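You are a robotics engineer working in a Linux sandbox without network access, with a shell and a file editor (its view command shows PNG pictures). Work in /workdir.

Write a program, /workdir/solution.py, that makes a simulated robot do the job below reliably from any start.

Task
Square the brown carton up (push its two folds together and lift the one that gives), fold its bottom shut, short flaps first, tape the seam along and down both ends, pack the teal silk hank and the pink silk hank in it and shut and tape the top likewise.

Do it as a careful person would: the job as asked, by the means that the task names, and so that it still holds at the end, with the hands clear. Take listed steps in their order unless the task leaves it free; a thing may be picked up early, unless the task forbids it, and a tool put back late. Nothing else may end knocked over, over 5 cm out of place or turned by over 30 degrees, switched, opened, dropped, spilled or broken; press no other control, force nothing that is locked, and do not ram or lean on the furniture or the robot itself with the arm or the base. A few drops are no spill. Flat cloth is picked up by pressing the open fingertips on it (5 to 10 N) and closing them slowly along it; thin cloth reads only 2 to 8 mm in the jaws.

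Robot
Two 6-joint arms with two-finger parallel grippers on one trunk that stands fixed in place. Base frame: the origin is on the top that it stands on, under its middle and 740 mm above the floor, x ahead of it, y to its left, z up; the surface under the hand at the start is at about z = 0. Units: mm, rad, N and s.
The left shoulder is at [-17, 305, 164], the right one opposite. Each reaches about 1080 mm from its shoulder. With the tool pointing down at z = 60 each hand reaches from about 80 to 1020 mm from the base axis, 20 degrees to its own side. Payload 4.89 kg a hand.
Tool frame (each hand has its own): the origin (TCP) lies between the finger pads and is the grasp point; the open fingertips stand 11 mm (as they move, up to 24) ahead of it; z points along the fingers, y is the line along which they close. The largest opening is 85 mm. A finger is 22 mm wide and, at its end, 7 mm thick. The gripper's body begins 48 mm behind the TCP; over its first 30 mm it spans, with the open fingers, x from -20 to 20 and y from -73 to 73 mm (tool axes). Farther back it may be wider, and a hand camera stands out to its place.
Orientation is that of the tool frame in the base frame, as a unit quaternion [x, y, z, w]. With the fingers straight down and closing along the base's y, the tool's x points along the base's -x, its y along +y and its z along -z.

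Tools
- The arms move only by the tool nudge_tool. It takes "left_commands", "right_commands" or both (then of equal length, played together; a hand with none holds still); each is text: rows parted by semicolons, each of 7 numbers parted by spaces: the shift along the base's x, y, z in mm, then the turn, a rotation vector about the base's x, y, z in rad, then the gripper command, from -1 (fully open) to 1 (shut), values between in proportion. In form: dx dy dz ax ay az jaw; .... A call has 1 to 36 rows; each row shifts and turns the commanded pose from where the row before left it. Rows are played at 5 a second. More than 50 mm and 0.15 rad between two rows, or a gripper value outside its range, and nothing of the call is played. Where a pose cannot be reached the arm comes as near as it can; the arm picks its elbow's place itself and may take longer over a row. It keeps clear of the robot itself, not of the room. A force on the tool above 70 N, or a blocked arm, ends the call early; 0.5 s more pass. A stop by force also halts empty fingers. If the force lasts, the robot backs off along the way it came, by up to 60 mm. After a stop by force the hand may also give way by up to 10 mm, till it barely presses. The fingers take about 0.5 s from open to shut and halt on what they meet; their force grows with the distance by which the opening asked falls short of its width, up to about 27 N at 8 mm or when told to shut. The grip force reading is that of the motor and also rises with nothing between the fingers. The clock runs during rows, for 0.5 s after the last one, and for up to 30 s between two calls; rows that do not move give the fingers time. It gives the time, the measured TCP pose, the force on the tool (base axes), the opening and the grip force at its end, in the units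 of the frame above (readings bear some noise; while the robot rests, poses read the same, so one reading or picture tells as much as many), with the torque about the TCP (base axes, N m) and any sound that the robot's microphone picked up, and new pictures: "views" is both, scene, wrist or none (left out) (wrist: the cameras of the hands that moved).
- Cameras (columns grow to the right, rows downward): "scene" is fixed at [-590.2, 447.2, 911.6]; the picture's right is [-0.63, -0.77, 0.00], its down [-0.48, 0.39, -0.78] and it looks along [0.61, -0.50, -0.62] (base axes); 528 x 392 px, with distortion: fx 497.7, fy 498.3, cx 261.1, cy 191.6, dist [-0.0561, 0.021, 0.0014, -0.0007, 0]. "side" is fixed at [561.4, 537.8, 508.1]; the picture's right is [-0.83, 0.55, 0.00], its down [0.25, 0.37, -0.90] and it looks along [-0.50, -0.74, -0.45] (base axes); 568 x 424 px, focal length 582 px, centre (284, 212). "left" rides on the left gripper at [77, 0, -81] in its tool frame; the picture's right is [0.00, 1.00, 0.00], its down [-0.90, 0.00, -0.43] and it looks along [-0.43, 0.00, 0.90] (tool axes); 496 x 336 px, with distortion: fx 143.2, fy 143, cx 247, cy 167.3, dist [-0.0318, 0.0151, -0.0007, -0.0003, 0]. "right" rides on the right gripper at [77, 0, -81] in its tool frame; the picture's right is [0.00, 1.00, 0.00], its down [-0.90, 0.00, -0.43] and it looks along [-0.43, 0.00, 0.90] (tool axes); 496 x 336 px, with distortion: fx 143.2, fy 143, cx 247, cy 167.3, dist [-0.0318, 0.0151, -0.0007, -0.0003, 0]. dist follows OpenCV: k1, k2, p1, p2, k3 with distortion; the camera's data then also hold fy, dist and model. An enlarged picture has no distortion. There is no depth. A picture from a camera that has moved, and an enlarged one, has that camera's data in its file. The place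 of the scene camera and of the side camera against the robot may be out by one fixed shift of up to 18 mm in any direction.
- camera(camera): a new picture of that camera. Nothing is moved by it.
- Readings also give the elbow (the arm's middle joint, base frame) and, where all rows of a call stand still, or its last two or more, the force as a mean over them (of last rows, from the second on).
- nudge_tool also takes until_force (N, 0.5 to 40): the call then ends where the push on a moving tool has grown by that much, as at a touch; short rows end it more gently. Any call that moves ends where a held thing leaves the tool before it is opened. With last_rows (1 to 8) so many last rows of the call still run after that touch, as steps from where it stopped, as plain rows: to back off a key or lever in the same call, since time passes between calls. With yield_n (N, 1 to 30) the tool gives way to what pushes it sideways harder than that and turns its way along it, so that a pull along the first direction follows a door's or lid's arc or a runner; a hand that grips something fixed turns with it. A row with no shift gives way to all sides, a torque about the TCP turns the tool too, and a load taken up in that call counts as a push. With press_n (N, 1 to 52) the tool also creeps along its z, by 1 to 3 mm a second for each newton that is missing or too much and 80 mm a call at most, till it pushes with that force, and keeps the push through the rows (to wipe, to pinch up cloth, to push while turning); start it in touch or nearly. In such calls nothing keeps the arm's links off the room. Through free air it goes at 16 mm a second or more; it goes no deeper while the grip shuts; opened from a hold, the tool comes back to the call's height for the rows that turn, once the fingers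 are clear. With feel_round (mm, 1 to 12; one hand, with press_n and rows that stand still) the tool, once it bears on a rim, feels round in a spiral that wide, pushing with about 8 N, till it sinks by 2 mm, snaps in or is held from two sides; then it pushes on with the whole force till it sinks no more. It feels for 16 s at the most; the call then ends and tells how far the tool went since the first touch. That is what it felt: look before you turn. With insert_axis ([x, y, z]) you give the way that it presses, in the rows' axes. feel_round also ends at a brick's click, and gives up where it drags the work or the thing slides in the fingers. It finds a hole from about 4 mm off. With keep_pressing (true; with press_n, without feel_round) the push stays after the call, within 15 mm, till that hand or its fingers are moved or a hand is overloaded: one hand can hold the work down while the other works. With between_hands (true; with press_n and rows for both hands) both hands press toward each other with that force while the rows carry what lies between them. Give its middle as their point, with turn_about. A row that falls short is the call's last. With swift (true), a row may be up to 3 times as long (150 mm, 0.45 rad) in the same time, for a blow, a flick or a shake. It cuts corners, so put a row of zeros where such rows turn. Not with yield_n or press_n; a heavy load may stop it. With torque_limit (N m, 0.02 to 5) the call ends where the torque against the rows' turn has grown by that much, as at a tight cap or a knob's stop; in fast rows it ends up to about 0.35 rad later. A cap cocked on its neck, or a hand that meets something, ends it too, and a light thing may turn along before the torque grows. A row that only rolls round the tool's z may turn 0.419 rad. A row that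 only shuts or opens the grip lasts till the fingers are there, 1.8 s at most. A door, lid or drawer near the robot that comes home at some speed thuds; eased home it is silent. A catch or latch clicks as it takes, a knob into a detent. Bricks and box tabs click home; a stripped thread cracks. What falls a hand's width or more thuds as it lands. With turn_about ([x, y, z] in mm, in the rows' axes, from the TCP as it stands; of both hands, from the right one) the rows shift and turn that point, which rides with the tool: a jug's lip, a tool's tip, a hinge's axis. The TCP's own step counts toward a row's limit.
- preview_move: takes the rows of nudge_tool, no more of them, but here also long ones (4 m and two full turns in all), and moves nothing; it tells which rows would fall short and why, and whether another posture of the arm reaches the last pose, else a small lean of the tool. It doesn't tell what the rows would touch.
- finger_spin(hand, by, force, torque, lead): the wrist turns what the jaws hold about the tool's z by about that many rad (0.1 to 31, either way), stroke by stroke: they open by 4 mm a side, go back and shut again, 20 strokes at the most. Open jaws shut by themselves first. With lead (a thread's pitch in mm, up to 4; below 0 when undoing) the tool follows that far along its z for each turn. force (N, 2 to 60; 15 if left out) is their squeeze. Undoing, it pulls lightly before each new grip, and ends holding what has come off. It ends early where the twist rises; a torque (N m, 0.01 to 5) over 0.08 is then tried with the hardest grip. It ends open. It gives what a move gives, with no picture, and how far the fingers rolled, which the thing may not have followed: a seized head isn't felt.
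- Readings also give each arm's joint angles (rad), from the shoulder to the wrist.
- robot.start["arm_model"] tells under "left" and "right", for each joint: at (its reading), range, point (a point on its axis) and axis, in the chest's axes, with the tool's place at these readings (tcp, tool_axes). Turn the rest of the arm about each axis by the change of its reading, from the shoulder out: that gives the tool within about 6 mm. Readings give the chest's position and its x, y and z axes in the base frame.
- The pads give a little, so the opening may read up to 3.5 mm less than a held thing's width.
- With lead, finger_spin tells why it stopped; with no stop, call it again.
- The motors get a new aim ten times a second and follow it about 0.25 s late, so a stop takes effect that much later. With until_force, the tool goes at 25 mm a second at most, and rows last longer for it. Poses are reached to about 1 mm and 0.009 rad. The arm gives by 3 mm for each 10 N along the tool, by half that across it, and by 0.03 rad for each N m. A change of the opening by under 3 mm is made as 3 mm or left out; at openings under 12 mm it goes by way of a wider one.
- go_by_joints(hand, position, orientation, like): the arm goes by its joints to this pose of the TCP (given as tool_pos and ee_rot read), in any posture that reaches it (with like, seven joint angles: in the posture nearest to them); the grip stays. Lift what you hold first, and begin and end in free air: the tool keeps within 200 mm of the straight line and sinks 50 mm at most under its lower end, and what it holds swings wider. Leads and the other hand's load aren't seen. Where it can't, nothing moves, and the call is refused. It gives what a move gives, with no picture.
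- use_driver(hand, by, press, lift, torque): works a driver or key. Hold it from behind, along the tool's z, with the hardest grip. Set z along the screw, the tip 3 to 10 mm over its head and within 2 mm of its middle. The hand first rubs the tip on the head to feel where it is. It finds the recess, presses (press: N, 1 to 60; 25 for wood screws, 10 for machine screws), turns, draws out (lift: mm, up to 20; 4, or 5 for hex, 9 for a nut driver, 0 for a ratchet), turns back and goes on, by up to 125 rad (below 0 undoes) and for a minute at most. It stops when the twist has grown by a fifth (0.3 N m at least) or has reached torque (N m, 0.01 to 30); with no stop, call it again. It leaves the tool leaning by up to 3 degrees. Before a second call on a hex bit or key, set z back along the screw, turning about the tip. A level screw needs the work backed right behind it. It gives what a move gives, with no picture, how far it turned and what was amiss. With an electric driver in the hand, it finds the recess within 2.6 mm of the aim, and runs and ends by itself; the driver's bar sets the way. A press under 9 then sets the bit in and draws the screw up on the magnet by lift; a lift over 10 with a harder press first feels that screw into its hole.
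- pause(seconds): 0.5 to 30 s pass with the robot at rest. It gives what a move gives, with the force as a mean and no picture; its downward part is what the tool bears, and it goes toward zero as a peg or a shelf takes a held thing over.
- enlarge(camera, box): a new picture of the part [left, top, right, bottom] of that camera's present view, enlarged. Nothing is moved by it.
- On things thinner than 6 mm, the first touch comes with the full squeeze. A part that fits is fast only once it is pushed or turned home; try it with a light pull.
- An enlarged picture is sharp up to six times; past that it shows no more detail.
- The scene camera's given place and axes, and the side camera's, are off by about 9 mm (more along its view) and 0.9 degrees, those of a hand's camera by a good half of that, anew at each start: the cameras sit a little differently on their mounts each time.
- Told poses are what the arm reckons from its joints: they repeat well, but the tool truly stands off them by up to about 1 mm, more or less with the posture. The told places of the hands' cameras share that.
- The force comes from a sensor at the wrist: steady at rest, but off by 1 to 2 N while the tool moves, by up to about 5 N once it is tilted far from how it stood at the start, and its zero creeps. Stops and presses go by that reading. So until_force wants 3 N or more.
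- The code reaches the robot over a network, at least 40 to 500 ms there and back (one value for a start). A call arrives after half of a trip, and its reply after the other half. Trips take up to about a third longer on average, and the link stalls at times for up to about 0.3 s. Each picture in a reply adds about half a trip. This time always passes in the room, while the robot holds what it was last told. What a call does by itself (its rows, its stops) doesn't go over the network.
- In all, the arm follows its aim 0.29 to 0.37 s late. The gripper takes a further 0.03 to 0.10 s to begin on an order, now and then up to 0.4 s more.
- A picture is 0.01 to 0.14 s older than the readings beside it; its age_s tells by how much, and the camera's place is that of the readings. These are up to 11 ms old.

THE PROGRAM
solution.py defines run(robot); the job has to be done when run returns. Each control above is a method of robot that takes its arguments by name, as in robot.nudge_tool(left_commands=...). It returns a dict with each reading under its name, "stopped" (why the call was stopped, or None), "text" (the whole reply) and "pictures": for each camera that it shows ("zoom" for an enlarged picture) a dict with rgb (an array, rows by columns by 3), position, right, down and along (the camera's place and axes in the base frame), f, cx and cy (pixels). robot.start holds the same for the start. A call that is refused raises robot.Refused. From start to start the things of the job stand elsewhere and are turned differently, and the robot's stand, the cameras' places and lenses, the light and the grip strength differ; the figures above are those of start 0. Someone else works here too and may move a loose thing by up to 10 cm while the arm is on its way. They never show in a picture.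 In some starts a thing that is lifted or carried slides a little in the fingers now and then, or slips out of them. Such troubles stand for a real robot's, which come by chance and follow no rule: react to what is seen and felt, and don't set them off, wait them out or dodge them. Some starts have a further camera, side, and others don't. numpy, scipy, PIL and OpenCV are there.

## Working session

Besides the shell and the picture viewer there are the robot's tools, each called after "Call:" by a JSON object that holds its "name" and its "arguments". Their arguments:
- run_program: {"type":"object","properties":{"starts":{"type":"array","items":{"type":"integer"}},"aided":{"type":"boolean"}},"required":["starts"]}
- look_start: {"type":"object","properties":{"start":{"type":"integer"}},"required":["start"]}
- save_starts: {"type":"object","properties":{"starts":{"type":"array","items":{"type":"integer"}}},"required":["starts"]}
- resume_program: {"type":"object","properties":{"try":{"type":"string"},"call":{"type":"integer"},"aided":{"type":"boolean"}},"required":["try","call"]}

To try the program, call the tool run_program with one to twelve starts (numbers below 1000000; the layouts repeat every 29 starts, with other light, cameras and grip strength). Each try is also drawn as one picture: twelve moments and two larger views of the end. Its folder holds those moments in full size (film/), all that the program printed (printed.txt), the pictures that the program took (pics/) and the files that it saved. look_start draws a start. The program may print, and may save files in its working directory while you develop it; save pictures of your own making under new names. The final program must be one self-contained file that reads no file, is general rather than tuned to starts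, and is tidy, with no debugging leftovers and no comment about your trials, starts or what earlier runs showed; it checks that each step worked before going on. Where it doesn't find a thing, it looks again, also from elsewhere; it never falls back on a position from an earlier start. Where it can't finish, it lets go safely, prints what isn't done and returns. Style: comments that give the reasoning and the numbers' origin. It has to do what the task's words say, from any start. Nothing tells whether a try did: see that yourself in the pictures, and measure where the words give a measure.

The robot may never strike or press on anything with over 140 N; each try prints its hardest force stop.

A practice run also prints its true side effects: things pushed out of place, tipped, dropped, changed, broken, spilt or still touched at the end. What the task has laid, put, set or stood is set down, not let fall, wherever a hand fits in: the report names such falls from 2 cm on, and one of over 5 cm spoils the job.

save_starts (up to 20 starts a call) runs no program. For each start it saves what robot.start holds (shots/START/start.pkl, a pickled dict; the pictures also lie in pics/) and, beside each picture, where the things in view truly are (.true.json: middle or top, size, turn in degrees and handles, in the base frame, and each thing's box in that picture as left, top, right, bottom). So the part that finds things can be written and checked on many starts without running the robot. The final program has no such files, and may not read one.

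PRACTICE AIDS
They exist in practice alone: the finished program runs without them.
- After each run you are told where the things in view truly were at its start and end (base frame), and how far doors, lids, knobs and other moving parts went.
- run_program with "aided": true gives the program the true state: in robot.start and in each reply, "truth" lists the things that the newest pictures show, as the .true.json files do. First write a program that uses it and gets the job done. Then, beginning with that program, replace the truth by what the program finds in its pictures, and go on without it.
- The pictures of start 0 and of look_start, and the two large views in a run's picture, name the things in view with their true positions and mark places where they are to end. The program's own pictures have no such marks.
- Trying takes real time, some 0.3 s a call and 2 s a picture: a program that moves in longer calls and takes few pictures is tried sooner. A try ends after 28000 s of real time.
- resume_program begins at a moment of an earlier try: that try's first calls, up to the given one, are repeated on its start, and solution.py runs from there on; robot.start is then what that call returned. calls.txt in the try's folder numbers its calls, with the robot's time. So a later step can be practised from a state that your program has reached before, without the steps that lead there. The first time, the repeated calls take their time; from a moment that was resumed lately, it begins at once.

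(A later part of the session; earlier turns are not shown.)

```bash
cd /workdir/src && sed -n 1,330p p5_job.py
```

```text
# ----------------------------------------------------------------------------------------------
# The job
# ----------------------------------------------------------------------------------------------

# Where the work is done. These follow from the arms' reach: only in the middle of the table can
# the hands face each other, and the leaflet has to make way for that.
LEAFLET_PARK = Place(vec(620, 325, 0), -90)
SQUARING = Place(vec(430, -122, 0), -72)  # turned so that neither wrist stretches out as the carton is stood up
BENCH = Place(vec(460, 5, 0), 0)  # leaves the gun 30 mm to the wall behind the table
GUN_READY = Place(vec(520, -450, 0), -70)


def along(places, count=6):
    """Places spaced out along a way."""
    return [a.toward(b, k) for a, b in zip(places, places[1:]) for k in np.linspace(0, 1, count + 1)]


def pairs(poses):
    """A list of (left, right) as the two hands' waypoints."""
    return [list(way) for way in zip(*poses)]


def leaflet_grip(place, w):
    """The fingers astride the sheet's right edge, low enough not to tip it as it slides."""
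    e, t = place.axes
    up = sin(31.5) * t + cos(31.5) * Z
    return Pose(place.c - 97 * t + 3 * Z + 130 * up + 200 * e, frame(-e * sin(58) - up * cos(58), up), w)


def clamp(middle, across, half, roll=0, lean=30):
    """Both hands' fingertips on opposite walls; across points from the left hand to the right.
    The fingers are spread, so that the carton follows a roll; 4 mm a side make 10 N."""
    poses = []
    for inward in (across, -across):
        R = turn(-across, roll) @ leaning(inward, lean, -inward)
        poses.append(Pose(middle - half * inward - R @ vec(-11, 0, 16), R, 70))
    return poses


def on_flap(hinge, inward, angle, lean, face=1, radius=55, w=30):
    """Fingertips on the outer (face 1) or inner (-1) side of a flap that is folded in by angle."""
    flap = sin(angle) * inward + cos(angle) * Z
    normal = face * (sin(angle) * Z - cos(angle) * inward)
    R = leaning(inward, lean, -inward)
    tip = R[:, 2] * tip_length(w)
    depth = tip @ normal - 11 * abs(R[:, 0] @ normal)
    return Pose(hinge + flap * (radius - tip @ flap) + normal * (BOARD / 2 - depth), R, w)


def gun_grip(place, grip, w):
    """The hand on a gun that lies on its side with the roll's hub up."""
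    axes = turn(Z, place.yaw)
    return Pose(place.c + 29 * Z + axes @ (grip[:3] - ROLL), axes @ leaning(X, grip[3], X), w)


def handle_grip(middle, axes, w, quarter, back, skew, lean, side):
    """The hand on the handle of a gun that lies anyhow, so many quarter turns round from the usual grip."""
    return Pose(middle + axes @ (level(GUN_GRIP) - ROLL - back * X),
                axes @ turn(X, 90 * quarter + skew) @ leaning(X, lean, side * X), w)


# For each of those quarters, the pitch and roll nearest to hub up at which the hand stays off the table.
# Rolled by less than 70 degrees the gun settles on its plate; at 90 it stands on its rim, to be taken again.
LAYINGS = {0: [(0, 0)], 1: [(0, -30)], -1: [(0, 30)], 2: [(15, -60), (25, -60), (0, -90)]}


def laying(grip, high, yaw, pitch, roll):
    """The hand as the gun in this grip touches the table, drawn back from there, and high over it."""
    axes = gun_axes(yaw, pitch, roll)
    lowest = (np.vstack([*GUN_PARTS, PLATE, NOSE]) @ axes[2]).min()
    pose = handle_grip(-lowest * Z, axes, 55, *grip[:2], 0, *grip[3:])  # the pads have squared a skew grip up
    pose = pose.by(level(GUN_READY.c + vec(-57, 40, 0) - pose.p))
    return pose, pose.by(-70 * pose.R[:, 2] + 10 * Z), pose.at_height(high)


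def hank_grip(place, z, side, pitch, roll, w):
    """The fingers astride a hank's middle, only 11 mm past it, so that they fit beside another."""
    e = side * place.axes[0]
    R = turn(e, roll) @ leaning(e, pitch, e)
    return Pose(place.c + z * Z - 10 * R[:, 2], R, w)


class Job(Workplace):
    """Each step looks at its thing first. It returns True if nothing is left to do; otherwise it
    does what comes next and is called again, so that nothing counts as done before it was seen."""

    def survey(self):
        views = self.sweep()
        self.mounts = camera_mounts(views)
        for name, model in (*HANKS.items(), ("leaflet", LEAFLET), ("gun", GUN), ("carton", FLAT)):
            # Of a model's two alike headings, the one that faces the robot is taken.
            self.things[name] = Thing(Place(BENCH.c, -90), model, model.own)
            self.things[name] = self.find(name, views, [model]) or self.look(name, model)
        self.home = {name: thing.place for name, thing in self.things.items()}
        teal, pink = (self.home[name] for name in HANKS)
        self.board = [block((-110, 110), (-95, 95), (0, 30)) @ turn(Z, teal.yaw).T + (teal.c + pink.c) / 2]
        return True

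    # ---- Making room, and putting things back

    def slide_leaflet(self, goal):
        arms, place = self.arms, self.look("leaflet", LEAFLET).place
        if place.near(goal, 18, 5):
            return True
        grip, end = leaflet_grip(place, 60), leaflet_grip(goal, 60)
        watching = self.vantage("left", place.c + 130 * Z, vec(270, 200, 450), FIXTURES)
        self.approach("leaflet", watching, grip.by(-60 * grip.R[:, 2]), HIGH, ["left"])
        arms.move(right=grip, step=20)
        arms.move(right=grip.open(0), rest=3)
        lane = Place(vec(570, min(place.c[1], goal.c[1]) + 60, 0), -90)  # from here on it runs along the wall
        self.expect("leaflet", goal)
        arms.move(right=[leaflet_grip(spot, 0) for spot in ([goal] if place.near(goal, 150, 45) else [lane, goal])], step=25)
        arms.move(right=end, rest=2)
        arms.move(right=end.by(-70 * end.R[:, 2]))
        return False

    def drag_gun(self, goal, slack):
        """Slides the gun along the table with two fingertips on its roll: its handle may point where
        no arm can follow, and what slides cannot fall."""
        arms, place = self.arms, self.look("gun", GUN).place
        if place.near(goal, slack, slack / 2):
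            return True

        def fingers(spot, rise, side, lean):
            side = heading(spot.yaw + side)[0]
            R = leaning(side, lean, side)
            return Pose(spot.c - R @ vec(0, 0, tip_length(70)), R, 70).at_height(54 + rise + tip_drop(R, 70))

        # It is turned on the half of the way that is farther from the arm's foot.
        fetching = norm(goal.c - FOOT) > norm(place.c - FOOT)
        way = [place, Place((place.c + goal.c) / 2, place.yaw if fetching else goal.yaw), goal]
        style = self.roomiest("right", [(side, lean) for lean in (0, 12, -12, 24, -24, 35, -35) for side in range(0, 360, 15)],
                              lambda style: [fingers(place, 150, *style)] + [fingers(spot, 0, *style) for spot in along(way)])
        self.approach("gun", REST["left"], fingers(place, 60, *style), 200, ["right"])
        z = self.press_down("right", fingers(place, 0, *style), 5)
        self.expect("gun", goal)
        arms.move(right=[fingers(spot, 0, *style).at_height(z) for spot in way[1:]], step=15, swing=0.08)
        arms.move(right=fingers(goal, 120, *style))
        return False

    def shelf(self):
        """The spot for the finished carton with most room to the leaflet's place, the board and
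        the right arm's shoulder, which sweeps 215 mm round its foot."""
        leaflet, half = self.home["leaflet"], vec(HALF_LENGTH, HALF_WIDTH, 0)

        def gap(spot):
            t = leaflet.axes[1]
            return min((leaflet.c - spot) @ t - 98 - half @ abs(t), self.board[0][:, 1].min() - spot[1] - HALF_WIDTH,
                       norm(level(spot - half - FOOT)) - 215 + 30)

        return max((vec(x, y, 0) for x in range(200, 270, 10) for y in range(-190, -90, 10)), key=gap)

    def slide_carton_aside(self):
        arms, place, goal = self.arms, self.look("carton", TOP.shut).place, self.shelf()
        if norm(place.c - goal) < 15:
            return True
        R = frame(-Z, -place.axes[0])
        way = [Pose(c + (TOP.top + tip_drop(R, 64)) * Z, R, 64) for c in (place.c, vec(place.c[0], goal[1], 0), goal)]
        self.approach("carton", way[0].by(60 * Z), REST["right"], 200, ["left"])
        z = self.press_down("left", way[0], 5)
        self.expect("carton", Place(goal, place.yaw))
        arms.move([pose.at_height(z) for pose in way[1:]], step=15)
        arms.move(way[-1].by(100 * Z))
        return False

    # ---- Squaring the carton up

    def open_carton(self):
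        place, shape, own = self.look("carton", FLAT, TUBE, BOTTOM.open)
        if shape is FLAT and not place.near(SQUARING, 90, 181):
            self.pull_carton_out(place)
        elif shape is FLAT and not place.near(SQUARING, 12, 3.5):
            self.align_carton(place)
        elif shape is FLAT:
            self.square(place)
        elif shape is TUBE:
            self.stand_up(place)
        else:
            return self.centre_carton()
        return False

    @staticmethod
    def on_flat_carton(place, z_left, z_right):
        """Fingertips near both ends of the flat carton, the left ones leaning clear of the post."""
        e, t = place.axes
        return (Pose(place.c - 60 * e + 45 * t + z_left * Z, turn(t, -2) @ leaning(-t, 20, -t), 70),
                Pose(place.c + 190 * e + z_right * Z, frame(-Z, -t), 40))

    def pull_carton_out(self, place):
        """One hand slides the flat carton to where the second can get at it."""
        def fingers(spot, z):
            return self.on_flat_carton(spot, z, z)[0]

        self.approach("carton", fingers(place, 90), REST["right"], HIGH, ["left"])
        z = self.press_down("left", fingers(place, 31), 5)
        goal = Place(SQUARING.c + vec(20, -38, 0), SQUARING.yaw)  # the far end trails, so aim beyond
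        lane = Place(vec(380, (place.c[1] - 175) / 2, 0), place.yaw)  # first straight out, past the board
        self.expect("carton", goal)
        self.arms.move([fingers(spot, z) for spot in (lane, goal)], step=15)
        self.arms.move(fingers(goal, 150))

    def align_carton(self, place):
        self.approach("carton", *self.on_flat_carton(place, 60, 60), 150)
        heights = [self.press_down(hand, pose, 4) for hand, pose in zip(HANDS, self.on_flat_carton(place, 31, 35))]
        self.expect("carton", SQUARING)
        self.arms.move(*pairs(self.on_flat_carton(spot, *heights) for spot in along([place, SQUARING], 12)), step=12, rest=1)
        self.arms.move(*self.on_flat_carton(SQUARING, 150, 150))

    def square(self, place):
        """The left fingertips stop one fold while the right ones push the other, which gives upward."""
        arms, e = self.arms, place.axes[0]
        fold, hinge = place.c - 106 * e + BOARD * Z, place.c + 106 * e + BOARD * Z

        def backstop(angle, squeeze):
            R = leaning(e, np.clip(angle - 50, 0, 44), -e)  # leans back as the wall rises toward it
            tip, z = R @ vec(-11, 0, 21), tip_drop(R, 40) + 0.5
            inset = ((z + tip[2] - BOARD) * cos(angle) - BOARD) / sin(angle) if angle > 60 else -BOARD
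            return Pose(fold + e * (inset + squeeze) - tip, R, 40).at_height(z)

        def lifter(angle, squeeze, rise=0):
            R = leaning(e, np.interp(angle, [2, 90, 120], [0, 25, 55]), e)
            edge = hinge + 142 * (cos(angle) * e + sin(angle) * Z) + BOARD * (e + Z)
            return Pose(edge - squeeze * unit(edge - fold) - R @ vec(-11, 0, 10) + rise * Z, R, 40)

        ready = [backstop(2, -11), lifter(2, -19).at_height(23.1)]
        self.approach("carton", *[pose.by(40 * Z) for pose in ready], 150, slack=8)
        arms.move(*[[pose.by(10 * Z), pose] for pose in ready], step=10)
        # 8 mm a side make about 20 N, enough for the pads to carry the fold up by friction.
        arms.move(backstop(2, 8), lifter(2, 8), step=3)
        arms.move(right=[lifter(angle, 8) for angle in (3, 4, 5, 6, 8, 10)], step=3)
        squeezes = [(angle, np.interp(angle, [10, 20, 30], [8, 0, -1])) for angle in range(15, 106, 5)]
        arms.move(*pairs((backstop(*s), lifter(*s)) for s in squeezes), step=14)
        # The creases spring back, so the right hand bends them on to about 140 degrees.
        arms.move(right=lifter(110, 0, -1))
        arms.move([arms.told["left"].by(-30 * e), arms.told["left"].by(-110 * e + 40 * Z)])
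        arms.move(right=[lifter(angle, 0, -1) for angle in range(115, 131, 5)], step=14)
        arms.move(right=[lifter(angle, 0, -1) for angle in range(131, 145)], until_force=5)
        arms.move(right=[lifter(angle, -2, 2) for angle in range(130, 65, -5)], step=14)
        arms.move(right=arms.told["right"].by(20 * (e + Z)))
        self.expect("carton", Place(place.c + 12 * e, place.yaw), TUBE)

    def stand_up(self, place):
        """Rolls the opened carton by a quarter turn, onto the edges of its top flaps."""
        arms, e = self.arms, place.axes[0]
        self.approach("carton", *clamp(place.c + 135 * Z, e, HALF_LENGTH + 45), 230)
        arms.move(*clamp(place.c + 75 * Z, e, HALF_LENGTH + 25, -45))
        arms.move(*clamp(place.c + 75 * Z, e, HALF_LENGTH - 4, -45), step=5, rest=2)
        arms.queue(*clamp(place.c + 130 * Z, e, HALF_LENGTH - 4, -45), step=20)
        c, e = SQUARING.c, SQUARING.axes[0]
        arms.queue(*pairs(clamp(c + 165 * Z, e, HALF_LENGTH - 4, roll) for roll in range(-45, 46, 5)), step=20)
        self.expect("carton", SQUARING, BOTTOM.open)
        arms.move(*clamp(c + 130 * Z, e, HALF_LENGTH - 4, 45), step=20)
        arms.move(*clamp(c + 120.5 * Z, e, HALF_LENGTH - 4, 45), step=3, rest=1)
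        arms.move(*clamp(c + 120.5 * Z, e, HALF_LENGTH + 6, 45), step=3)
        arms.move(*clamp(c + 120.5 * Z, e, HALF_LENGTH + 40, 45))
        arms.travel(*clamp(c + 250 * Z, e, HALF_LENGTH + 50, lean=12))

    def centre_carton(self):
        """Lifts the standing carton onto the bench by the two walls that face the hands, unless it is there."""
        arms, (place, shape, _) = self.arms, self.things["carton"]
        if place.near(BENCH, 12, 4):
            return True
        z = HALF_LENGTH if shape is ON_END else (BOTTOM if shape in BOTTOM else TOP).top - 47
        side, half = (0, HALF_LENGTH) if place.yaw < -40 else (-90, HALF_WIDTH)
        lean, wide = (40, 75) if shape in (TOP.open, TOP.short_in) else (12, 20)  # to get under splayed flaps
        nearer = np.clip(place.c[0] - BENCH.c[0], 0, 70) * (z < 100)  # a low hand would touch the leaflet's foot

        def held(k, rise, gap, lean=lean):
            spot = place.toward(BENCH, k)
            return clamp(spot.c - nearer * spot.axes[0] + (z + rise) * Z, heading(spot.yaw + side)[0], half + gap, lean=lean)

        self.approach("carton", *held(0, 130, wide + 10), z + 170)
        arms.move(*held(0, 0, 20))
        arms.move(*held(0, 0, -4), step=5, rest=2)
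        self.expect("carton", BENCH)
        arms.move(*pairs([held(k, 8, -4) for k in np.linspace(0, 1, 13)] + [held(1, 0, -4)]), step=20, rest=2)
        arms.move(*held(1, 0, 8), step=3)
        arms.move(*pairs([held(1, 60, wide - 10), held(1, 160, wide, lean - 8)]))
        return False

    # ---- Flaps

    def fold_flaps(self, end):
        """Folds the short flaps in and then the long ones, which stay half open until they are taped."""
        place, shape, own = self.look("carton", *end[1:])
        if not self.centre_carton():
            return False
        if shape in (end.long_in, end.shut) and min(own[1:3]) > 30:
            return True
        if shape is end.open or self.jammed:
            self.fold_short_flaps(place, end)
        else:
            self.fold_long_flaps(place, end, min(own[1:3]))
        return False

    jammed = False  # whether the long flaps last ran against a short one

    def fold_short_flaps(self, place, end):
        e = place.axes[0]

        def on(angle):
            lean = np.interp(angle, [-15, 30, 120, 160], [8, 20, 20, 4])
            return [on_flap(place.c - 112 * inward + (end.top - 6) * Z, inward, angle, lean) for inward in (e, -e)]

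        self.approach("carton", *[pose.by(50 * Z) for pose in on(-15)], end.top + 120)
        self.expect("carton", model=end.short_in)
        self.jammed = False
        # Bent to 160 degrees they spring back to 88, just under the long flaps' hinges.
        self.arms.move(*pairs(on(angle) for angle in range(-15, 161, 5)), rest=2)
        self.arms.move(*pairs(on(angle) for angle in range(150, 59, -10)))

    def fold_long_flaps(self, place, end, now):
        arms, t = self.arms, place.axes[1]

        def on(angle, away=0, rise=0):
            return [on_flap(place.c - (77 + away) * inward + (end.top - 2 + rise) * Z, inward, angle, 28) for inward in (-t, t)]

        self.approach("carton", *on(now - 8, 30, 50), end.top + 120)
        arms.move(*pairs([on(now - 8, 30)] + [on(angle) for angle in np.linspace(now - 8, max(now - 8, -5), 6)]))
        if not arms.move(*pairs(on(angle) for angle in np.linspace(max(now, 0), max(now, 0) + 30, 7)), until_force=22):
            self.jammed = True
            raise Trouble("a short flap is in the way of the long ones")
        self.expect("carton", model=end.long_in)
        arms.move(*pairs(on(angle) for angle in np.linspace(max(now, 0) + 35, 95, 13)), rest=1)
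        arms.move(*pairs(on(angle) for angle in range(85, 24, -10)))

    def spread_long_flaps(self, place):
        """Makes room for the hand, which is wider than the carton: bent out to 70 degrees they stay at 33."""
```

```bash
cd /workdir/src && sed -n 331,640p p5_job.py
```

```text
        t = place.axes[1]

        def on(angle):
            return [on_flap(place.c - 77 * inward + (TOP.top - 2) * Z, inward, angle, 15, -1, 60) for inward in (-t, t)]

        self.approach("carton", *[pose.by(50 * Z) for pose in on(10)], 230)
        self.expect("carton", model=TOP.open)
        self.arms.move(*on(10), step=15)
        self.arms.move(*pairs(on(angle) for angle in range(5, -71, -5)), rest=1, until_force=15)
        # Straight away, the way that the flaps' edges spring back; on the arc these catch under the fingertips.
        self.arms.move(*[self.arms.told[hand].by(45 * inward + 60 * Z) for hand, inward in zip(HANDS, (-t, t))], step=15)

    # ---- Turning the carton over

    def turn_over(self):
        # With its bottom up and its bottom down the carton has the same outline; it is the
        # quarter turn between them that tells which it is.
        place, shape, own = self.look("carton", ON_END, *((UPRIGHT, TOP.open) if self.tipped else (BOTTOM.shut,)))
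        self.tipped |= shape is ON_END
        if not self.centre_carton():
            return False
        if shape is BOTTOM.shut:
            self.tip_over(place, 122, HALF_LENGTH, ON_END)
        elif shape is ON_END:
            self.tip_over(place, HALF_LENGTH, 47.5, UPRIGHT)
        elif max(own[1:3]) > -22:
            self.spread_long_flaps(place)
        else:
            return True
        return False

    tipped = False

    def tip_over(self, place, before, after, shape):
        """A quarter turn, held by the middles of the long walls, whose height goes from before to after."""
        arms = self.arms

        def held(k, rise, gap):
            spot = place.toward(BENCH, k)
            middle = spot.c + (rise + before * cos(90 * k) + after * sin(90 * k)) * Z
            return clamp(middle, -spot.axes[1], HALF_WIDTH + gap, 38 - 90 * k)

        self.approach("carton", *held(0, 40, 40), 280)
        arms.move(*held(0, 0, 12))
        arms.move(*held(0, 0, -4), step=4, rest=2)
        self.expect("carton", BENCH, shape)
        arms.queue(*pairs(held(k, 8, -4) for k in np.linspace(0, 1, 19)), step=20)
        arms.move(*held(1, 0, -4), step=3, rest=1)
        arms.move(*held(1, 0, 6), step=3)
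        arms.move(*held(1, 20, 40))

    # ---- Taping

    def seal(self, end):
        """Shuts and tapes one end. A strip that came out short or was broken off gets a whole one over it."""
        if self.things["gun"].model is FALLEN_GUN:
            return self.pick_gun_up(end)
        if self.things["carton"].model is end.shut and self.look("carton", *end[1:]).model is end.shut and self.is_taped(end):
            return True
        if self.drag_gun(GUN_READY, 30) and self.fold_flaps(end):
            self.tape(end)
        return False

    def tape(self, end):
        arms, top = self.arms, end.top
        c, (e, t) = self.at("carton").c, self.at("carton").axes
        grip = GUN_GRIP

        def across_seam(rise, w=64):
            R = leaning(e, 30, -e)
            return Pose(c - 20 * e + (top + rise) * Z - R @ vec(11, 0, tip_length(64)), R, w)

        def beside_seam(rise, w=80):
            R = leaning(-t, 25, t)
            return Pose(c + 64 * t + (top + rise) * Z - R @ vec(11, 0, tip_length(80)), R, w)

        def roller(s, z, tilt):
            """The roller's middle s along the seam from the carton's middle and z over it, and the gun
            tilted back from upright. Its radius is 12.5, so it meets the end walls at 126.5."""
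            nose, back = e * sin(tilt) - Z * cos(tilt), Z * sin(tilt) + e * cos(tilt)
            axes = np.column_stack([nose, back, np.cross(nose, back)])
            return Pose(c - s * e + (top + z) * Z + axes @ grip[:3], axes @ leaning(X, grip[3], X), 0)

        def rolling(*spots):
            return [roller(*spot) for spot in spots]

        def onto_wall(s, z, tilt, push):
            """Puts the roller against an end wall, and returns the s at which it pushes as hard as it should."""
            give = 1.65 * cos(tilt) ** 2 + 0.45 * sin(tilt) ** 2  # mm a newton, across and along the nose
            outward, free = np.sign(s), arms.force("right")
            for _ in range(3):
                arms.move(right=roller(s, z, tilt), step=11, rest=1)
                felt = outward * (free - arms.force("right")) @ e
                print('   wall', s, round(felt, 1))
                s -= outward * give * np.clip(push - felt, -4, 5)
                if felt > 2.5:
                    break
            return s

        # The left hand holds both long flaps down with 15 N, which also keeps the carton from sliding.
        lying = gun_grip(self.at("gun"), grip, 50)
        self.approach("gun", across_seam(70), lying.by(70 * Z), top + 120, ["right"], 8)
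        arms.move([across_seam(50), across_seam(-10)], lying, step=8, rest=1)
        arms.move(right=lying.open(0), rest=2)
        with self.carrying("right", "gun", 12, lying):
            arms.move(right=[lying.by(45 * Z).open(0), roller(-150, 130 - top, 5).by(-120 * t), roller(-138, -57, 5)], **FAST)
            grip = grip_on_gun(self.view("right"))
            # The tape takes under 4 N, and 8 N across the nose pry the gun loose. The heights over the
            # flaps press with 7 to 10 N. The roller hops round the corners.
            arms.queue(right=roller(onto_wall(-117, -57, 5, 5.5), -4, 5), step=11)
            arms.queue(right=rolling((-124, 4, 5), (-120, 18, 5), (-104, 18, 5), (-102, 9, 5)), rest=1)
            arms.queue(right=roller(-30, 9, 5), step=19)
            # Now the roller keeps the flaps down, and the left hand gets out of its way.
            arms.queue([across_seam(0, 85), across_seam(45, 85)], **FAST)
            arms.queue([across_seam(60, 85).by(100 * t), beside_seam(30).by(30 * t)], between=arms.by_joints, **FAST)
            arms.move([beside_seam(8), beside_seam(-2), beside_seam(-10)], step=40)
            self.expect("carton", model=end.shut)
            grip = grip_on_gun(self.view("right"))
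            arms.queue(right=rolling((10, 8.5, 20), (50, 6.5, 40), (95, 4.5, 54), (112, 4.5, 54)), step=20, swing=0.145)
            arms.move(right=rolling((134, 5, 54), (134, -16, 54)), step=12)
            s = onto_wall(121, -16, 54, 7)
            arms.queue(right=rolling((s, -16, 54), (s, -57, 54)), step=11)
            arms.queue(right=roller(s + 1.5, -57, 36), swing=0.07, rest=1)  # righting the gun brings the blade onto the tape
            lying = gun_grip(GUN_READY, grip, 0)
            arms.queue(right=rolling((136, -57, 36), (136, 30, 25)) + [roller(60, 40, 20).by(-100 * t), lying.by(60 * Z)], **FAST)
            arms.queue(right=lying.by(18 * Z))
            arms.move(right=lying, step=6, rest=1)
        self.expect("gun", GUN_READY)
        arms.move(right=lying.open(45), rest=2)
        arms.move(beside_seam(100, 85).by(30 * t), lying.open(45).by(120 * Z))

    def is_taped(self, end):
        """Whether orange tape covers the seam from end to end and 40 mm down both end walls."""
        c, (e, t) = self.at("carton").c + end.top * Z, self.at("carton").axes
        # Each camera looks back at an end wall; the far one keeps its housing 20 mm off the room's wall.
        outs = (-200, min(160, TABLE_MAX[0] - 125 - c[0]))
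        self.over(*[Pose(c + out * e + 70 * Z, frame(-Z, out * e), 85) for out in outs], end.top + 100)
        share = []
        for hand, outward in zip(HANDS, (-e, e)):
            edge = c + HALF_LENGTH * outward
            view = self.view(hand, edge - 20 * outward, 130)
            share += [taped_share(view, edge - 6 * outward, c, t), taped_share(view, edge - 10 * Z, edge - 40 * Z, t)]
        print('   taped', share)
        return min(share) > 0.9

    # ---- Packing

    def pack(self, name, offset):
        """Lays a hank across the carton, offset from its middle, where the short flaps will clear it."""
        arms = self.arms
        box = self.look("carton", TOP.open).place
        place, _, (z,) = self.look(name, HANKS[name])
        goal = Place(box.c + offset * box.axes[0], box.yaw + 90)
        if norm(place.c - goal.c) < 12 and abs(wrap(place.yaw - goal.yaw, 180)) < 8:
            return True
        styles = [(side, pitch, roll) for roll in (0, 12, -12, 24, -24) for pitch in (10, 18, 3) for side in (1, -1)]
        style = self.roomiest("left", styles, lambda style: [hank_grip(place, height, *style, 72) for height in (z, 130, 240)])
        side = self.roomiest("left", (1, -1), lambda side: [hank_grip(goal, height, side, style[1], 0, 48) for height in (27, 240)])
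        self.approach(name, hank_grip(place, z + 80, *style, 72), REST["right"], 250, ["left"], 6)
        lying = hank_grip(place, z, *style, 72)
        arms.move(lying, step=15)
        arms.move(lying.open(0), rest=1)
        with self.carrying("left", name, 20, lying):
            arms.queue(hank_grip(place, 215, *style, 0), **FAST)  # 25 mm over the flaps
            arms.queue(hank_grip(goal, 215, side, style[1], 0, 0), rest=1, between=arms.by_joints, **FAST)
            arms.queue(hank_grip(goal, 45, side, style[1], 0, 0))
            arms.move(hank_grip(goal, 28, side, style[1], 0, 0), step=6)
        self.expect(name, goal)
        arms.move(arms.told["left"].open(55).by(2 * unit(goal.c - box.c)), rest=2)
        arms.move(arms.told["left"].at_height(250), step=20)
        return False

    # ---- When something goes wrong

    @contextmanager
    def carrying(self, hand, name, least_opening, source):
        """Watches that the thing stays in the fingers. On other trouble it is taken back to its source."""
        arms = self.arms
        arms.least_opening[hand] = least_opening
        try:
            arms.check_loads()
            yield
        except Dropped:
            self.expect(name, Place(level(arms.told[hand].p), self.at(name).yaw), HANKS.get(name, FALLEN_GUN))
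            raise
        except Trouble:
            self.over(**{hand: source.by(30 * Z).open(0)}, height=420)
            arms.move(**{hand: source.open(0)}, step=5, until_force=8)
            arms.move(**{hand: arms.told[hand].open(source.w)}, rest=2)
            raise
        finally:
            arms.least_opening.pop(hand, None)

    def pick_gun_up(self, end):
        """Takes the fallen gun by its handle and lays it down in the open, hub up or nearer to it."""
        arms, carton = self.arms, self.look("carton", *end[1:])
        place, _, (height, pitch, roll) = self.search("gun", FALLEN_GUN)
        middle, axes = place.c + height * Z, gun_axes(place.yaw, pitch, roll)
        in_the_open = place.c[1] < carton.place.c[1] - HALF_WIDTH - 190  # its handle can swing round
        if in_the_open and axes[2, 2] > cos(15):
            self.expect("gun", model=GUN)
            return False
        self.over(left=ASIDE)
        high, grip, way = self.plan_pick_up(middle, axes, (250,) if in_the_open else top_of(carton) + vec(170, 90))
        print('   style', high, grip, way)
        taken, (laid, clear, above) = handle_grip(middle, axes, 50, *grip), laying(grip, high, *way)
        self.over(right=taken.by(-60 * taken.R[:, 2]), height=max(high, HIGH))
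        if not arms.move(right=taken, step=5, until_force=12):
            raise Trouble("the fingers met something on their way to the gun")
        arms.move(right=taken.open(0), rest=2)
        with self.carrying("right", "gun", 12, taken):
            arms.queue(right=taken.at_height(high).open(0))
            arms.queue(right=above.open(0), between=arms.by_joints, **FAST)
            arms.move(right=laid.open(0).by(30 * Z), step=20)
            arms.move(right=laid.open(0), step=5, until_force=15)
        self.expect("gun", Place(level(laid.p) + 110 * heading(way[0])[0], way[0]))
        arms.move(right=arms.told["right"].open(laid.w), rest=2)
        arms.move(right=clear, step=8)
        return False

    def plan_pick_up(self, middle, axes, heights):
        """A height to carry the gun at, a grip and a way to lay it down that all have room."""
        clutter = parts_of(self.things["carton"]) + parts_of(self.things["leaflet"])

        def way_for(high, grip):
            lifted, hold = handle_grip(middle, axes, 0, *grip).at_height(high), handle_grip(0 * X, np.eye(3), 0, *grip)

            def poses(way):
                yield from laying(grip, high, *way)
                for k in np.linspace(0.1, 0.9, 9):
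                    pose = self.arms.by_joints("right", lifted, laying(grip, high, *way)[2], k)
                    nose = pose.p + pose.R @ hold.R.T @ (NOSE[-1] - hold.p)
                    yield pose if nose[0] < TABLE_MAX[0] else None

            ways = [(GUN_READY.yaw + yaw, *tilt) for tilt in LAYINGS[grip[0]] for yaw in sorted(range(-180, 180, 20), key=abs)]
            with suppress(Trouble):
                return self.roomiest("right", ways, poses, clutter, 20)

        def taking(choice):
            high, pose = choice[0], handle_grip(middle, axes, 50, *choice[1])
            ready = pose.by(-60 * pose.R[:, 2])
            yield from (pose, ready, ready.at_height(max(high, HIGH)))
            yield way_for(*choice) and pose.at_height(high)

        grips = list(product(LAYINGS, (0, 30, 60), (0, 18, -18), (38, 20, 0, 48, -20, -38), (1, -1)))
        gun = [middle + part @ axes.T for part in (GUN_PARTS[0], PLATE, NOSE)]
        choice = self.roomiest("right", product(heights, grips), taking, clutter + gun, 20)
        return (*choice, way_for(*choice))

    def back_off(self):
        """Draws both hands back along their fingers and up, clear of whatever they touch."""
        arms = self.arms
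        self.just_seen, arms.rows = None, []
        arms.adopt(HANDS)
        for hand in HANDS:
            pose = arms.told[hand]
            with suppress(Trouble):
                arms.move(**{hand: pose.by(30 * unit(Z - pose.R[:, 2]))}, step=10)

    def complete(self, step, *arguments):
        """Repeats a step until it finds its work done; gives up on the sixth trouble."""
        troubles = 0
        for _ in range(24):
            try:
                if step(*arguments):
                    return
            except (Trouble, self.robot.Refused) as trouble:
                self.back_off()
                troubles += 1
                if troubles == 6:
                    raise Trouble(trouble) from None
        raise Trouble("it would not come right")


def run(robot):
    job = Job(robot)
    work = [("find the things", job.survey),
            ("move the leaflet aside", job.slide_leaflet, LEAFLET_PARK),
            ("square the carton up", job.open_carton),
            ("fold the bottom shut", job.fold_flaps, BOTTOM),
            ("tape the bottom", job.seal, BOTTOM),
            ("turn the carton over", job.turn_over),
            ("pack the teal hank", job.pack, "teal hank", 29),
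            ("pack the pink hank", job.pack, "pink hank", -29),
            ("fold the top shut", job.fold_flaps, TOP),
            ("tape the top", job.seal, TOP)]
    tidying = [("put the gun back", lambda: job.drag_gun(job.home["gun"], 16)),
               ("move the carton aside", job.slide_carton_aside),
               ("put the leaflet back", lambda: job.slide_leaflet(job.home["leaflet"]))]
    for number, (what, *step) in enumerate(work + tidying):
        try:
            job.complete(*step)
        except Trouble as trouble:
            print(f"Could not {what}: {trouble}. Not done:", ", ".join(entry[0] for entry in (work + tidying)[number:]))
            break
    with suppress(Trouble):
        job.over(**REST)
```

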